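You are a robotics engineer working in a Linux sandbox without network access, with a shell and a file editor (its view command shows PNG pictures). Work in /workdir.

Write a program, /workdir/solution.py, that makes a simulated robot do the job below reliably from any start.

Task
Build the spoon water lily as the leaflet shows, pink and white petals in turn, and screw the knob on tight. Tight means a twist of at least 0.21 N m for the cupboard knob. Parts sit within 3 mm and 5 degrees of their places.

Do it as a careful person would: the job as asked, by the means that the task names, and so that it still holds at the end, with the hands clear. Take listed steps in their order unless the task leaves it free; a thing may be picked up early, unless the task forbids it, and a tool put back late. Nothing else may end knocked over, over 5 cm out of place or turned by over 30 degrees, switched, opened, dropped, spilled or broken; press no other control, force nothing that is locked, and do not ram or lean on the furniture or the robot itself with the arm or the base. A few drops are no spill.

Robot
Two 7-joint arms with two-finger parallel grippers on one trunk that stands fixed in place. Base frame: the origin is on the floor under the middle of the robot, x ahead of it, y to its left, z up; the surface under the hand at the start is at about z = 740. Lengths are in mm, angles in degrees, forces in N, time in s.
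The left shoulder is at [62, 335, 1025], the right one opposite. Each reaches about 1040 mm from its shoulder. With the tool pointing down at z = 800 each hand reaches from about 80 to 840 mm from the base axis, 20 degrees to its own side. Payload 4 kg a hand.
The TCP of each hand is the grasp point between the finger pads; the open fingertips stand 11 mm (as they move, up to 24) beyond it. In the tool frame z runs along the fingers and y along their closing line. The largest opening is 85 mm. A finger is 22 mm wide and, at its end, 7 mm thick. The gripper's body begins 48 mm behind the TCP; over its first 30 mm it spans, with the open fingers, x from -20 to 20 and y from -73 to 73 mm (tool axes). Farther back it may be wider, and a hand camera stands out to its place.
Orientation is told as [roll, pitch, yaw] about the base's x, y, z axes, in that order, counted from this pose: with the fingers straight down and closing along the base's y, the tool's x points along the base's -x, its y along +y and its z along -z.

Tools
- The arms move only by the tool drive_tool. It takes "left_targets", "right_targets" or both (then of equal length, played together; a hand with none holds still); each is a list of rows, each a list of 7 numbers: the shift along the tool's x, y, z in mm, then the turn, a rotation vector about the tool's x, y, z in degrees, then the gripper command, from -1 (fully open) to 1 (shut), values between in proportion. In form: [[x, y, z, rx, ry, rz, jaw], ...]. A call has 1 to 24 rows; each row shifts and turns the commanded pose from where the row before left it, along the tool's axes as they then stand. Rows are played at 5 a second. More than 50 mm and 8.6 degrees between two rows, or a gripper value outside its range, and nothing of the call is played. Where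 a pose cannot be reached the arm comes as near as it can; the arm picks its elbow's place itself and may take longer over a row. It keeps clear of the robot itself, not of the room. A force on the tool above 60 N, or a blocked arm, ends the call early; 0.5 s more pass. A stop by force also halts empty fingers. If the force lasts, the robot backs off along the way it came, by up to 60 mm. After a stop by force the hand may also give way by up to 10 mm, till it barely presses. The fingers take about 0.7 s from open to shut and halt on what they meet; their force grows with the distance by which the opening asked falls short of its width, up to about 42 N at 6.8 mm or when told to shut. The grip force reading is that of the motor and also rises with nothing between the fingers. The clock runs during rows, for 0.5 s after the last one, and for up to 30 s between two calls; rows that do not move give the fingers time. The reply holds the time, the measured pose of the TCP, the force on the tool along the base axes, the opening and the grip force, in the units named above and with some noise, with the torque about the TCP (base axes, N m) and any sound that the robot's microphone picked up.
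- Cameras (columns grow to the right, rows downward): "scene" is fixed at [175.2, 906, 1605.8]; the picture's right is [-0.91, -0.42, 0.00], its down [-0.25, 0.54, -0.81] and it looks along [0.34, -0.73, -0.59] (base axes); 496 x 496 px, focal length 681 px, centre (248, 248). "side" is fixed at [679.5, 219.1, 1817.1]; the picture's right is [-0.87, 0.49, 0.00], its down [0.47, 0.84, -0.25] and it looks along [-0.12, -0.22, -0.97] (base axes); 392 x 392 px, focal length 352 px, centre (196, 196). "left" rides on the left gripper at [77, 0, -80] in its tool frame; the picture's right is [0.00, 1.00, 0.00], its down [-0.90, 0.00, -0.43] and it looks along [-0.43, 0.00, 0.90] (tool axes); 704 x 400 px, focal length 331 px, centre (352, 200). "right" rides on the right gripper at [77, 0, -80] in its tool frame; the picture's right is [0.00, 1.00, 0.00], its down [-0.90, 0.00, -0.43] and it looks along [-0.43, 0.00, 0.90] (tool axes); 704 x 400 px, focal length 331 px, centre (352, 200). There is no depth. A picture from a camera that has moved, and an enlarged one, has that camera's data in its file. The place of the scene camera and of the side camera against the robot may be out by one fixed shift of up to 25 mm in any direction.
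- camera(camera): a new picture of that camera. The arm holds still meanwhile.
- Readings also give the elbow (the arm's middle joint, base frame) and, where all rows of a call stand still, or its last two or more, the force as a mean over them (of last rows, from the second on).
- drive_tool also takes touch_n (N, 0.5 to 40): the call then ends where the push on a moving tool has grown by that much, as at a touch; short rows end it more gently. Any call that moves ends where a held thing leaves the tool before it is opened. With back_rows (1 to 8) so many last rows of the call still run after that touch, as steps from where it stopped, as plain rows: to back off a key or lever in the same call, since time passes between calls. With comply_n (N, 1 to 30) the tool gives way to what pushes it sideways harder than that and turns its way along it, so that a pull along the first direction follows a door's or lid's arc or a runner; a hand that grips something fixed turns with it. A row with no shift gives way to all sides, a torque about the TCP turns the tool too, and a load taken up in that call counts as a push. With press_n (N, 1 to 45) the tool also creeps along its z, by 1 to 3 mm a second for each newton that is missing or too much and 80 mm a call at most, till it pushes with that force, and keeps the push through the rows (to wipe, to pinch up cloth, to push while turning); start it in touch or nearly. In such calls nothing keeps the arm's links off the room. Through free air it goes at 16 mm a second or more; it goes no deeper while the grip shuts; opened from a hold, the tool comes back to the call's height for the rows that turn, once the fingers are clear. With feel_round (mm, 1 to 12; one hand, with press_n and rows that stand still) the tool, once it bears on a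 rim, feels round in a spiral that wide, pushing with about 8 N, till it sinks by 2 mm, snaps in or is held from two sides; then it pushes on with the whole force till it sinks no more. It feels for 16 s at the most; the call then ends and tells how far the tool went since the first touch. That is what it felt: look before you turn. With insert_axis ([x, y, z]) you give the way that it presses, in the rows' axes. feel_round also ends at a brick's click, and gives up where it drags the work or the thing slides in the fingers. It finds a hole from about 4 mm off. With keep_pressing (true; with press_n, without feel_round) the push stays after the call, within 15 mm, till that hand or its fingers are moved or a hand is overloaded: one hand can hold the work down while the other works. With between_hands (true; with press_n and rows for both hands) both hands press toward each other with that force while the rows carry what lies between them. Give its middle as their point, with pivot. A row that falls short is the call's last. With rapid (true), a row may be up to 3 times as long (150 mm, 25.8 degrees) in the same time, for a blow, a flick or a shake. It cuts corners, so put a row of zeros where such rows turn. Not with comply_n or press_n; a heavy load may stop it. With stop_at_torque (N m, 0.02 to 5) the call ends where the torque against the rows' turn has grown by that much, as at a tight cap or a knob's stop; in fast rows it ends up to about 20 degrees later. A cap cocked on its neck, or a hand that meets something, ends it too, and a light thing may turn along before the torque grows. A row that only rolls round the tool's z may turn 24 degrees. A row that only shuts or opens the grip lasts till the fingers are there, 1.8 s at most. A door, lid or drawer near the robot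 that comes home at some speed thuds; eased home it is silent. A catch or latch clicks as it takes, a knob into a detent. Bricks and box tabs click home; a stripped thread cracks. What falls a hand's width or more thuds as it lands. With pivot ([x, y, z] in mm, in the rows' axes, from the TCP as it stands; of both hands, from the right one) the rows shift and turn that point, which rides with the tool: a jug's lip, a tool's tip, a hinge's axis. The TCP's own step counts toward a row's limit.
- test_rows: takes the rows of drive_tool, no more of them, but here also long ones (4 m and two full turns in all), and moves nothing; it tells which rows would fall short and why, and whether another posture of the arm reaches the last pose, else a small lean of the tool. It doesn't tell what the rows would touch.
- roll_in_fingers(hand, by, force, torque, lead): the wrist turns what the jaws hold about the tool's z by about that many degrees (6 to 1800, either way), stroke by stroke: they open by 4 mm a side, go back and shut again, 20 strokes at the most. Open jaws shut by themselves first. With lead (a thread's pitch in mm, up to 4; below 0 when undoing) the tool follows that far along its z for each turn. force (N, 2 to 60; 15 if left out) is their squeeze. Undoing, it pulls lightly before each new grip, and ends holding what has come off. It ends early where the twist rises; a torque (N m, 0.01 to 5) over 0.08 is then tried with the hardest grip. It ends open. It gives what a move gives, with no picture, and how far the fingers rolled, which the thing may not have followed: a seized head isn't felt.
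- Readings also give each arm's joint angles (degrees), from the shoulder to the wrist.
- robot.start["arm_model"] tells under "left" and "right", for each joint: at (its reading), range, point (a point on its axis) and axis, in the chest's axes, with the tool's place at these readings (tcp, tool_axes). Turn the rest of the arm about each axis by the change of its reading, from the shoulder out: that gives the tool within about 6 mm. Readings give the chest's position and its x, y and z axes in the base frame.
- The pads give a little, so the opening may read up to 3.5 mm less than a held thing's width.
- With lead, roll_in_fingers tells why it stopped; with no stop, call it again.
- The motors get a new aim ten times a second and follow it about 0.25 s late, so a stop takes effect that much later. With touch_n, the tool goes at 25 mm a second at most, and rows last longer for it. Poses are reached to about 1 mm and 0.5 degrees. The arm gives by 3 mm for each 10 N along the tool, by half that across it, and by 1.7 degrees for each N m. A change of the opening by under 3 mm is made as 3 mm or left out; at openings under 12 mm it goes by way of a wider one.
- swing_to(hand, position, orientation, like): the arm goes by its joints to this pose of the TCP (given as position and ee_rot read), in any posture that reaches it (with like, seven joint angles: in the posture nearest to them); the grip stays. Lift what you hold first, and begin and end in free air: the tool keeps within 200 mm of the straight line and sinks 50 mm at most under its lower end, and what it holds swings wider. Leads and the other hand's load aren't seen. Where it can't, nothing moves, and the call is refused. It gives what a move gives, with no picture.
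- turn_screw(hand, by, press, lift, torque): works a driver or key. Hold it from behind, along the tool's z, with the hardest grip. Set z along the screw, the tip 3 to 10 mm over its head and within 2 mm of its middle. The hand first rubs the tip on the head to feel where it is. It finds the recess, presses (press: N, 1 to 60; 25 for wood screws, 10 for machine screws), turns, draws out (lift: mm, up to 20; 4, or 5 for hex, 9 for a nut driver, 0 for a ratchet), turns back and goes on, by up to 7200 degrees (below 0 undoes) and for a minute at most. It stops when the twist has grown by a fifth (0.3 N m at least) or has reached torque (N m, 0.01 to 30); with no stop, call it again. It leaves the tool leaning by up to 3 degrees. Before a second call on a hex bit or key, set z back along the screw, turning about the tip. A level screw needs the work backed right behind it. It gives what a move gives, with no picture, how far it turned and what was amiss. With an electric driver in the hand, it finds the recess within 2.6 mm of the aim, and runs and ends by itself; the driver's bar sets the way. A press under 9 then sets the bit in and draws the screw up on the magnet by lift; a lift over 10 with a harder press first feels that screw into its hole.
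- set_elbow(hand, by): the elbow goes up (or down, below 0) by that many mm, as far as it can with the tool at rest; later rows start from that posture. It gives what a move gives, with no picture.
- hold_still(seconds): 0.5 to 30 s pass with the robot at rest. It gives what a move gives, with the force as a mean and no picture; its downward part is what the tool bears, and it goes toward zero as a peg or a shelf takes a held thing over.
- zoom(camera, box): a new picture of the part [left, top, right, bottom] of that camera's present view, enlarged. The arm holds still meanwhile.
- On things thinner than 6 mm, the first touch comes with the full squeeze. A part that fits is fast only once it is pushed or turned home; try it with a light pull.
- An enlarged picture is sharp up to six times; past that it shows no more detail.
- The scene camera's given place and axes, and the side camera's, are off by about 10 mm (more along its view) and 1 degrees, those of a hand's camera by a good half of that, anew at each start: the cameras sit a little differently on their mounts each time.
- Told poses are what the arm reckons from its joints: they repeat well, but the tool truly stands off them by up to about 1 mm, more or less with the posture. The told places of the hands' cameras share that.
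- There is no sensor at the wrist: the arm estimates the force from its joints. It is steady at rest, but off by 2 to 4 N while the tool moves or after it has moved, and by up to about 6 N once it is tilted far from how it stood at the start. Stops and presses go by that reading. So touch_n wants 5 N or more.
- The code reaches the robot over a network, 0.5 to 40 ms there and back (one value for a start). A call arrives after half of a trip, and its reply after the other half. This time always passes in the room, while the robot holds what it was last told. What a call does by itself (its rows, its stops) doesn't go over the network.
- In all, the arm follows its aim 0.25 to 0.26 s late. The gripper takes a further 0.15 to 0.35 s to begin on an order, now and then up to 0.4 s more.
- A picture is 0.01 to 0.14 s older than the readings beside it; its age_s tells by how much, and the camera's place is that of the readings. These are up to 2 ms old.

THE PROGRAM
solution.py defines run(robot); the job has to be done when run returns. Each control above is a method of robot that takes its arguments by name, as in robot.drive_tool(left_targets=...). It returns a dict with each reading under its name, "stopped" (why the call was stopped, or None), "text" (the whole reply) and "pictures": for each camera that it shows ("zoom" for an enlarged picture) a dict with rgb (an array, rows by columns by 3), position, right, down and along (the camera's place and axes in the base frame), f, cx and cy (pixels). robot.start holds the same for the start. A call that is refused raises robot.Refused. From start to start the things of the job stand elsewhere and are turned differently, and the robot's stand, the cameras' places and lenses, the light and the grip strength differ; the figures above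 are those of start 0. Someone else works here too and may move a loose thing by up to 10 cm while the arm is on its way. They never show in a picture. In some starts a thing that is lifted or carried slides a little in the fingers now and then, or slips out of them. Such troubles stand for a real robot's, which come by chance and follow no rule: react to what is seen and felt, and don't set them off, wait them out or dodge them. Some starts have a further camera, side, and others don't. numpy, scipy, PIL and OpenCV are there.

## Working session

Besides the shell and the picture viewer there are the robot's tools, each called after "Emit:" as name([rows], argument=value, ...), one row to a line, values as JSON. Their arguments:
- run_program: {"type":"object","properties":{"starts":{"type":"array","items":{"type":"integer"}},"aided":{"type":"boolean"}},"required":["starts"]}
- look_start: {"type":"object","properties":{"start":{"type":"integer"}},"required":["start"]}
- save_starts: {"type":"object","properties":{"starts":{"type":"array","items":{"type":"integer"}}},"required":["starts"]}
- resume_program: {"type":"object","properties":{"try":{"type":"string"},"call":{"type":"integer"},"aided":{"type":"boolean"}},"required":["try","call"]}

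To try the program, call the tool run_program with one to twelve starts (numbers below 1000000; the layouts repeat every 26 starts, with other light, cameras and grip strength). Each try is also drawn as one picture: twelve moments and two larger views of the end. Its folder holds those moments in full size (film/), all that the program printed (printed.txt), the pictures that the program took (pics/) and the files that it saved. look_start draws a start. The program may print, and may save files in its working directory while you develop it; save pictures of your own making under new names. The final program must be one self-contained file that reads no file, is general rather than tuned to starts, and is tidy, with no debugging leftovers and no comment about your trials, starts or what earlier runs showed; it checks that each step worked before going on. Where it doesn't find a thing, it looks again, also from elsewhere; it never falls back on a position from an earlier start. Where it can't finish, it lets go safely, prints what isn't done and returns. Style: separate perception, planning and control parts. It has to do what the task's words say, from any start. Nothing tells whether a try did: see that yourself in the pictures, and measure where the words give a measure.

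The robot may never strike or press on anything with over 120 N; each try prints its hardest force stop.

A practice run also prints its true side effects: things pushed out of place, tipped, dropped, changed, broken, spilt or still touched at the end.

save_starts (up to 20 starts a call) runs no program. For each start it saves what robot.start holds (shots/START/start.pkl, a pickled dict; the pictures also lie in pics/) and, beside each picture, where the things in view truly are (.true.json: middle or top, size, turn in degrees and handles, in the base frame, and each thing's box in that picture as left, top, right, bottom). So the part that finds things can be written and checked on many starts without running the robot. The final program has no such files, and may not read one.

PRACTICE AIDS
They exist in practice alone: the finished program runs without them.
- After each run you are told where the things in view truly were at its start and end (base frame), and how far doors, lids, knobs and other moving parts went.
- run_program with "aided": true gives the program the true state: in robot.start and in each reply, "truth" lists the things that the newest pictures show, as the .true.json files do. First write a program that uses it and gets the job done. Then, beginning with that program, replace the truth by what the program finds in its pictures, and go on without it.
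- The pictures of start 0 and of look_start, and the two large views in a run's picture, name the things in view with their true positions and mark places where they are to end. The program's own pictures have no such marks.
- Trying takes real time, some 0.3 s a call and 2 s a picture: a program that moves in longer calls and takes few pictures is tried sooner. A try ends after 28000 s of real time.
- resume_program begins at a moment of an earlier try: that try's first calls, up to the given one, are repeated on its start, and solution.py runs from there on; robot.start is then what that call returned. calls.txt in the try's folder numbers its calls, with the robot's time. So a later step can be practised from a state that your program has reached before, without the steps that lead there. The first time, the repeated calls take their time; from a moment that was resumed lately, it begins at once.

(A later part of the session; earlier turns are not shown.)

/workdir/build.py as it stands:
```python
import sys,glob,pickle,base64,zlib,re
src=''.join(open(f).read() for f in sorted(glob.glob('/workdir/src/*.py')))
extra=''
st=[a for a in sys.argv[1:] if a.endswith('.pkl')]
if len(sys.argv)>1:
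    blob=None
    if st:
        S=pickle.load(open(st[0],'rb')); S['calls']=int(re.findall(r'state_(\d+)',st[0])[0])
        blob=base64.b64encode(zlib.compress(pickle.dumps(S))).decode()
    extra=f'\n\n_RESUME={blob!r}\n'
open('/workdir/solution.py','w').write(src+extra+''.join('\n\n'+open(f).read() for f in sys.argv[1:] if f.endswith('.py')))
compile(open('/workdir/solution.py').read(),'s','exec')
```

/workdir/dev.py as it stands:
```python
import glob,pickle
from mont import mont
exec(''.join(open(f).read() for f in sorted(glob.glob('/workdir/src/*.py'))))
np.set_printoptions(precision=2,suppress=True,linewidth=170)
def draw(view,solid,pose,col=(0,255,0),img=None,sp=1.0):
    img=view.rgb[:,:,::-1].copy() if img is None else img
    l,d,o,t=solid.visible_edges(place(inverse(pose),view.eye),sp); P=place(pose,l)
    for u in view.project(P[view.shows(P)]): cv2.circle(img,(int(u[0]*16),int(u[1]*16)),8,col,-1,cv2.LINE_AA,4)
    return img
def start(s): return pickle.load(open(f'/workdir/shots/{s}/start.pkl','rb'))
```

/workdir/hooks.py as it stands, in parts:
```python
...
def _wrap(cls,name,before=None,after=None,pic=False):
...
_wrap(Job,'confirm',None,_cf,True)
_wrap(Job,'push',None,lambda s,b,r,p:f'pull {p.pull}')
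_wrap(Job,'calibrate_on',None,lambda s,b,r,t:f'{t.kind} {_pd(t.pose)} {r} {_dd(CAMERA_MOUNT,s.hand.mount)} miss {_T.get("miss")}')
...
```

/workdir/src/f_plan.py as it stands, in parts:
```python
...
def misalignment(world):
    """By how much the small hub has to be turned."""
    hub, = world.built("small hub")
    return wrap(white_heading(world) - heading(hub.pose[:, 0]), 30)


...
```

```bash
cd /workdir; python - <<'E'
s=open('hooks.py').read()
if 'line_up' not in s:
    s=s.replace("_wrap(Job,'push',None","_wrap(Job,'line_up',lambda s,p:misalignment(s.world),lambda s,b,r,p:'LINE %.1f -> %.1f'%(b,misalignment(s.world)),True)\n_wrap(Job,'push',None")
    open('hooks.py','w').write(s)
E
(timeout 500 python p1.py q 5 11 > /tmp/a.txt 2>&1 &) ; timeout 500 python p1.py q 17 22; cat /tmp/a.txt; ls runs/051_start142 | grep state | tr '\n' ' '; grep -n "TAKE\|confirm" runs/051_start142/log.txt | sed -n 18,30p | cut -c1-200
```

```text
17 l0.1 | r0.8 | R+t0.1@25 L+l6.1DRAG:long rack[-25.   0.] l0.4 l0.4 l0.5 l0.7 l0.8 l0.9 l2.1 L+l6.0DRAG:long rack[25.  0.] l0.9 | l0.2 | l0.4 l1.6 R*2.0@25 l1.7 R*1.1@25 l1.7 R*0.8@25 l0.9 R*1.1@25 l1.0 | r0.8 | R*0.3@0 l0.4 | 34s
22 l0.1 | r0.4 | L+p0.1@25 R+t1.5@25 L+t0.1@25 R+k0.0@0 r0.4 r0.4 r0.4 r0.7 l0.7 l0.4 l2.4 l2.4 | r1.1 | r0.4 r0.5 r0.5 r0.6 r0.8 R*1.4@25 r0.8 | r0.0 | r0.0 | 23s
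5 R+s1.1DRAG:stand[-22. -12.] r0.1 | r0.0 | L+t0.1@25 L+t0.1@25 L+p0.5@25 L+t1.2@25 R+k0.5@0 r0.4 r0.5 l0.7 l0.4 l0.4 l0.6 l0.6 L*1.5@25 l0.9 | r0.3 | r0.4 r0.6 r0.6 r1.0 r1.5 R*b4.2@25 r0.6 | r0.5 | r0.0 | 51s
state_0121.pkl state_0169.pkl state_0214.pkl state_0263.pkl state_0312.pkl state_0353.pkl state_0391.pkl state_0432.pkl state_0477.pkl state_0520.pkl state_0566.pkl state_0611.pkl state_0660.pkl state_0703.pkl state_0746.pkl state_0796.pkl state_0839.pkl state_0883.pkl state_0926.pkl state_0970.pkl state_0979.pkl state_0997.pkl state_1048.pkl state_1092.pkl state_1136.pkl state_1226.pkl 110:[566 812s]    confirm d=[-1.82  0.48  0.4 ] r=[0.1 2.8 0.1] score 0.79 n71 
111:[566 812s] TAKE left white spoon [506.6 222.2 740.2] yaw164.5 tilt21.8 pitch5 roll-0 w10 lean27 direct slot 3 cost 1.7
121:[611 868s]    confirm d=[-1.48  0.07  0.38] r=[ 0.4  2.6 -0. ] score 0.78 n64 
122:[611 868s] TAKE left pink spoon [837.9  84.4 740.3] yaw82.9 tilt22.7 pitch-0 roll15 w10 lean28 RELAY slot 6 cost 1.8
130:[660 929s] TAKE right pink spoon [366.3 -10.5 740.7] yaw0.7 tilt23.4 pitch5 roll-0 w10 lean28 direct slot 6 cost 0.7
140:[703 990s]    confirm d=[-0.23  0.54 -0.34] r=[-0.3  1.6  0.1] score 0.81 n200 
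141:[703 990s] TAKE right small hub [ 615.7 -537.8  740.2] yaw28.0 tilt0.0 pitch-0 roll-0 w24 lean0 direct slot None cost 0.0
151:[746 1050s]    confirm d=[-0.56 -0.06 -0.16] r=[0.1 0.  6.9] score 0.84 n303 
152:[746 1050s] TAKE right teaspoon [ 523.1 -434.2  740.3] yaw-92.9 tilt26.7 pitch5 roll-0 w8 lean32 direct slot 4 cost 0.4
163:[796 1118s]    confirm d=[-1.2   0.42  0.26] r=[-0.   2.  -0.6] score 0.78 n67 
164:[796 1118s] TAKE right teaspoon [525.6  90.4 741. ] yaw-179.7 tilt28.4 pitch5 roll-0 w8 lean33 direct slot 3 cost 0.5
175:[839 1168s]    confirm d=[-1.32 -0.65  0.29] r=[-0.2  2.   0.2] score 0.78 n67 
176:[839 1168s] TAKE right teaspoon [ 798.4 -532.9  740.5] yaw137.6 tilt29.4 pitch-0 roll-0 w8 lean29 direct slot 1 cost 0.7
```

```bash
cd /workdir; sleep 20; cat /tmp/a.txt; python build.py hooks.py runs/051_start142/state_0746.pkl; ls runs | tail -14
```

```text
5 R+s1.1DRAG:stand[-22. -12.] r0.1 | r0.0 | L+t0.1@25 L+t0.1@25 L+p0.5@25 L+t1.2@25 R+k0.5@0 r0.4 r0.5 l0.7 l0.4 l0.4 l0.6 l0.6 L*1.5@25 l0.9 | r0.3 | r0.4 r0.6 r0.6 r1.0 r1.5 R*b4.2@25 r0.6 | r0.5 | r0.0 | 51s
049_start75
050_start69
051_start140
051_start141
051_start142
051_start143
051_start144
051_start145
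051_start146
051_start147
051_start148
051_start149
051_start150
051_start151
```

```bash
cd /workdir; time timeout 550 python p1.py q 11; head -c 600 runs/051_start142/calls.txt; sed -n 744,749p runs/051_start142/calls.txt | cut -c1-200
```

```text
11 L+p0.1@25 L+s1.3DRAG:stand[-39.  23.] l0.1 | r1.2 | R+t0.1@25 L+p1.5@25 l0.4 l0.4 l0.4 l0.4 l0.5 l0.8 l0.8 l0.8 | r1.4 | l0.7 l0.4 l0.6 R+t7.2DRAG:teaspoon[  0. 136.] l1.8 R*b3.1@25 l0.9 R*1.1@25 l1.3 | r1.0 | R*0.0@0 l0.3 | 53s
1 2.1 s swing_to
2 4.0 s swing_to
3 5.1 s drive_tool
4 6.0 s drive_tool
5 11.4 s swing_to
6 16.9 s swing_to
7 22.2 s swing_to
8 23.2 s hold_still
9 23.2 s camera
10 23.2 s zoom
11 23.3 s zoom
12 23.3 s zoom
13 23.3 s zoom
14 30.6 s swing_to
15 31.6 s hold_still
16 31.6 s zoom
17 32.5 s drive_tool
18 35.1 s swing_to
19 36.1 s hold_still
20 36.1 s zoom
21 43.9 s swing_to
22 44.9 s hold_still
23 44.9 s zoom
24 47.2 s swing_to
25 49.4 s swing_to
26 50.4 s hold_still
27 50.4 s zoom
28 51.5 s swing_to
29 53.9 s swing_to
30 56.2 s swing_to
31 58.5 s swing_to
32 59.5 s swing_to
33 60.5 s hold_still
34744 1048.6 s drive_tool
745 1049.6 s hold_still
746 1049.7 s zoom
747 1051.4 s drive_tool
748 1052.5 s drive_tool
749 1053.3 s drive_tool
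real	0m53.468s
user	0m52.674s
sys	0m0.962s
```

Emit:
resume_program(try="051_start142", call=746)

```text
start 142: the program ran to its end; ended at 1846 s after 487 calls; force stops 0; side effects: none; picture: runs/052_start142/film.png
truly, at the start (base frame, mm): lily stand middle [601.0, -194.0, 795.0], turned -3.0 degrees; tart tin middle [470.0, -384.0, 748.0], turned 10.0 degrees; large hub middle [440.0, -551.0, 756.0], turned 21.0 degrees; soup spoon middle [464.0, 234.0, 743.0], turned 164.0 degrees; soup spoon middle [664.0, -41.0, 743.0], turned -93.0 degrees; soup spoon middle [581.0, 181.0, 761.0], turned 2.0 degrees; soup spoon middle [364.0, 56.0, 743.0], turned -147.0 degrees; soup spoon middle [600.0, 69.0, 763.0], turned 51.0 degrees; soup spoon middle [842.0, 127.0, 743.0], turned 83.0 degrees; soup spoon middle [466.0, -131.0, 743.0], turned 78.0 degrees; soup spoon middle [767.0, 175.0, 743.0], turned 135.0 degrees; small hub middle [616.0, -539.0, 761.0], turned 148.0 degrees; teaspoon middle [761.0, -53.0, 742.0], turned 121.0 degrees; teaspoon middle [668.0, -359.0, 765.0], turned -176.0 degrees; teaspoon middle [672.0, -410.0, 765.0], turned -176.0 degrees; teaspoon middle [470.0, -260.0, 742.0], turned 128.0 degrees
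truly, at the end (base frame, mm): lily stand middle [601.0, -194.0, 795.0], turned -4.0 degrees; tart tin middle [602.0, -194.0, 770.0], turned -18.0 degrees; large hub middle [601.0, -194.0, 780.0], turned -6.0 degrees; soup spoon middle [558.0, -140.0, 787.0], turned 129.0 degrees; soup spoon middle [670.0, -203.0, 787.0], turned -6.0 degrees; soup spoon middle [547.0, -238.0, 787.0], turned -141.0 degrees; soup spoon middle [609.0, -125.0, 787.0], turned 84.0 degrees; soup spoon middle [655.0, -151.0, 787.0], turned 39.0 degrees; soup spoon middle [594.0, -264.0, 787.0], turned -96.0 degrees; soup spoon middle [645.0, -249.0, 787.0], turned -51.0 degrees; soup spoon middle [532.0, -187.0, 787.0], turned 174.0 degrees; small hub middle [601.0, -193.0, 818.0], turned 66.0 degrees; teaspoon middle [629.0, -233.0, 817.0], turned -54.0 degrees; teaspoon middle [621.0, -149.0, 817.0], turned 66.0 degrees; teaspoon middle [552.0, -198.0, 817.0], turned -174.0 degrees; teaspoon middle [581.0, -238.0, 817.0], turned -114.0 degrees
[1231] The lily is built, and its knob is tightened with about 0.39 N m.
```

```bash
cd /workdir; head -30 runs/052_start142/log.txt | cut -c1-200; grep -c . runs/052_start142/log.txt; python lg.py -b runs/052* | cut -c1-170 | grep -v 'PRINT\| call '
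```

```text
[746 1050s] TAKE right small hub [ 600.7 -193.4  797. ] yaw-44.4 tilt0.0 pitch-0 roll-0 w24 lean0 CLEAR slot None cost 0.0
[755 1069s]    measure_base d=[-0.93  0.26  0.08] r=[-0.  -0.   0.2] score 0.83 n356 
[767 1083s]    measure_base d=[0.5  0.44 0.21] r=[ 0.  -0.  -0.5] score 0.84 n346 
[767 1083s]    line_up LINE -6.9 -> 0.5 score 0.84 n346 
[767 1083s] TAKE right teaspoon [ 523.1 -434.2  740.3] yaw-92.9 tilt26.7 pitch5 roll-0 w8 lean32 direct slot 3 cost 0.4
[782 1101s]    close_in d=[-0.37  0.15  0.92] r=[0.4 1.3 0.2] score 0.81 n210 
[792 1112s]    check_hold d=[ 0.13 -0.13  0.32] r=[-0.3 -0.2 -0.1] score 0.72 n25 
[792 1112s]    take width 7.9  
[799 1128s]    measure_base d=[ 0.18  0.07 -0.3 ] r=[ 0.  0. -0.] score 0.85 n386 
[801 1129s]    check_hold d=[ 0.14  0.   -0.19] r=[ 0.  -0.2  0.1] score 0.72 n25 
[805 1133s]    check_hold d=[-0.23  0.04  0.23] r=[ 0.1  0.2 -0. ] score 0.72 n25 
[807 1134s]    measure_base d=[ 0.3  -0.26  0.05] r=[ 0.  0. -0.] score 0.83 n381 
[811 1140s]    insert slot 3 lean 5 d=[-0.19 -0.79 -1.14] r=[-0.1  0.1 -0. ] F=[-2.5, -0.8, 7.4]  
[814 1144s]    let_go [ 589.5 -177.1  801.6] yaw128.0 tilt0.2  
[816 1145s]    confirm d=[-1.44 -0.37  0.25] r=[0.3 2.1 0. ] score 0.78 n66 
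[816 1145s] TAKE right teaspoon [525.6  90.4 741. ] yaw-179.7 tilt28.4 pitch5 roll-0 w8 lean33 direct slot 5 cost 0.5
[827 1160s]    close_in d=[-0.36 -0.09  0.04] r=[ 0.2 -0.6  0.1] score 0.82 n219 
[833 1166s]    check_hold d=[-0.12 -0.15  0.13] r=[-1.  -0.1 -0.2] score 0.73 n27 
[833 1166s]    take width 7.9  
[840 1179s]    measure_base d=[-0.69  0.21  0.09] r=[-0.  -0.   0.1] score 0.85 n350 
[842 1180s]    check_hold d=[ 0.1  -0.04 -0.11] r=[ 0.2 -0.1  0.3] score 0.73 n27 
[846 1184s]    check_hold d=[-0.18  0.    0.14] r=[-0.1  0.1 -0.1] score 0.73 n27 
[848 1185s]    measure_base d=[-0.01  0.21 -0.19] r=[-0. -0. -0.] score 0.84 n344 
[855 1194s]    insert slot 5 lean 5 d=[-0.01 -0.35 -1.06] r=[-0.3 -0.2 -0. ] F=[-2.2, -0.8, 6.6]  
[858 1198s]    let_go [ 593.2 -210.8  801.6] yaw-111.9 tilt0.4  
[860 1199s]    confirm d=[-0.98  0.18  0.34] r=[ 0.1  2.1 -1. ] score 0.79 n61 
[860 1199s] TAKE right teaspoon [ 798.4 -532.9  740.5] yaw137.6 tilt29.4 pitch-0 roll-0 w8 lean29 direct slot 1 cost 0.7
[872 1216s]    close_in d=[-0.08  2.46  0.62] r=[ 5.5 -0.6  1.4] score 0.78 n352 
[878 1222s]    check_hold d=[-0.15  0.66  0.2 ] r=[3.1 0.6 0.4] score 0.78 n120 
[878 1222s]    take width 7.9  
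113
== runs/052_start142
746 r small (600,-193) t0 p-0 l0 CLEAR w24 sN c0.0
     767 1083s line_up LINE -6.9 -> 0.5 score 0.84 n346 
860 r teaspoon (798,-532) t29 p-0 l29 s1 c0.7 ch.78[-0.1,0.7,0.2|3.1,0.6,0.4] in[0.3,0.2,-1.6] ok.79[0.0,-0.4,-0.8|2.0]
983 r teaspoon (778,-80) t27 p-17 l18 DRAG w0 sN c6.7
     1001 1383s push pull [-31. -74.83 0. ] 
1148 r knob (537,-20) t0 p-0 l0 sN c0.0 T in[-1.1,-0.8,1.0]
     1228 1839s tighten 0.395 d=[-0.32 0.59 -0.6 ] r=[-0.2 0.3 35.8] 
```

View /workdir/runs/052_start142/film.png

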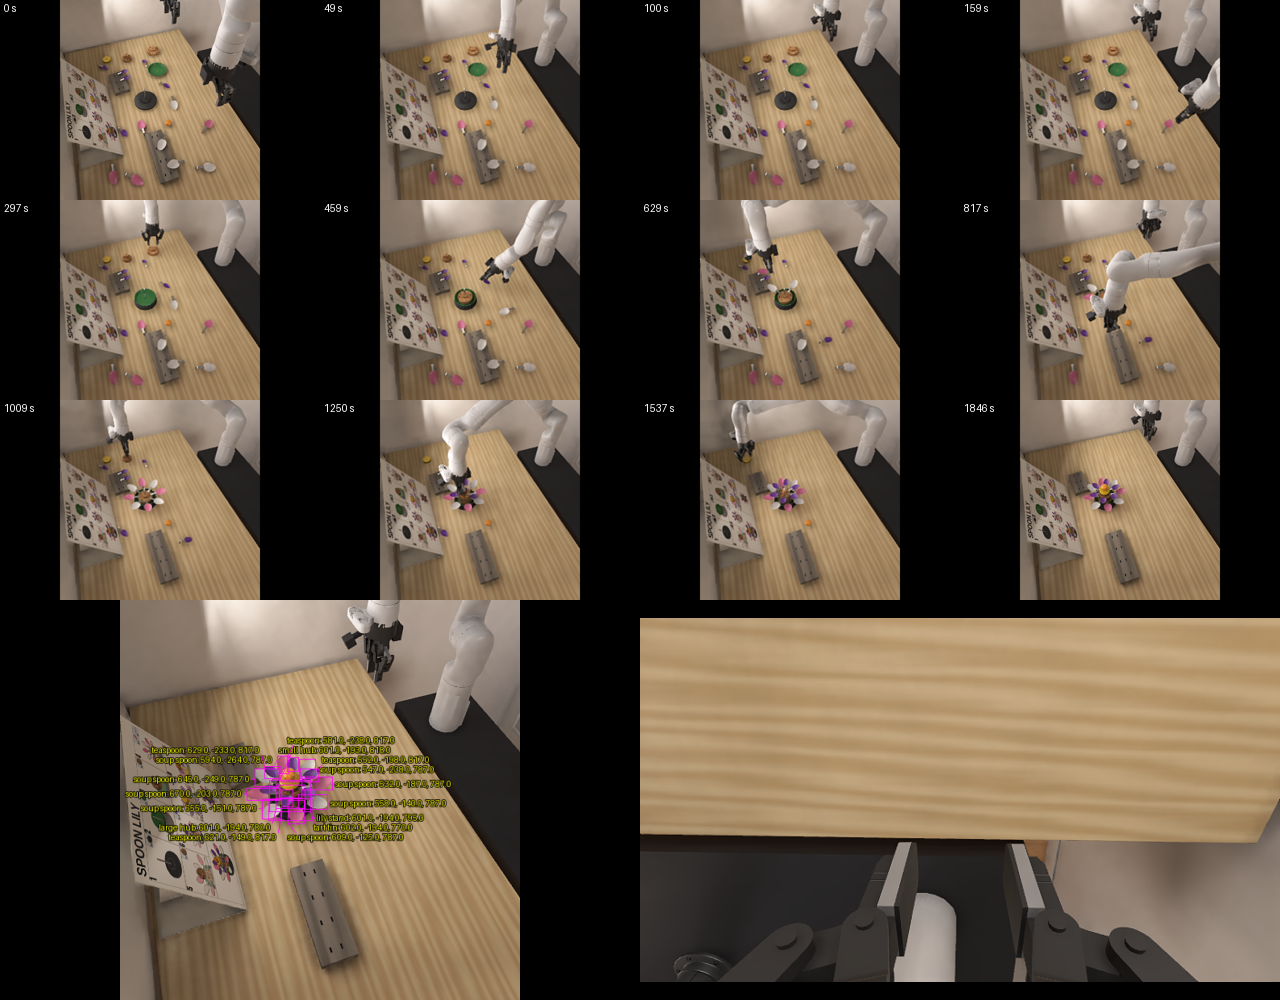

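```bash
cd /workdir; python build.py hooks.py
```

```text
(no output)
```

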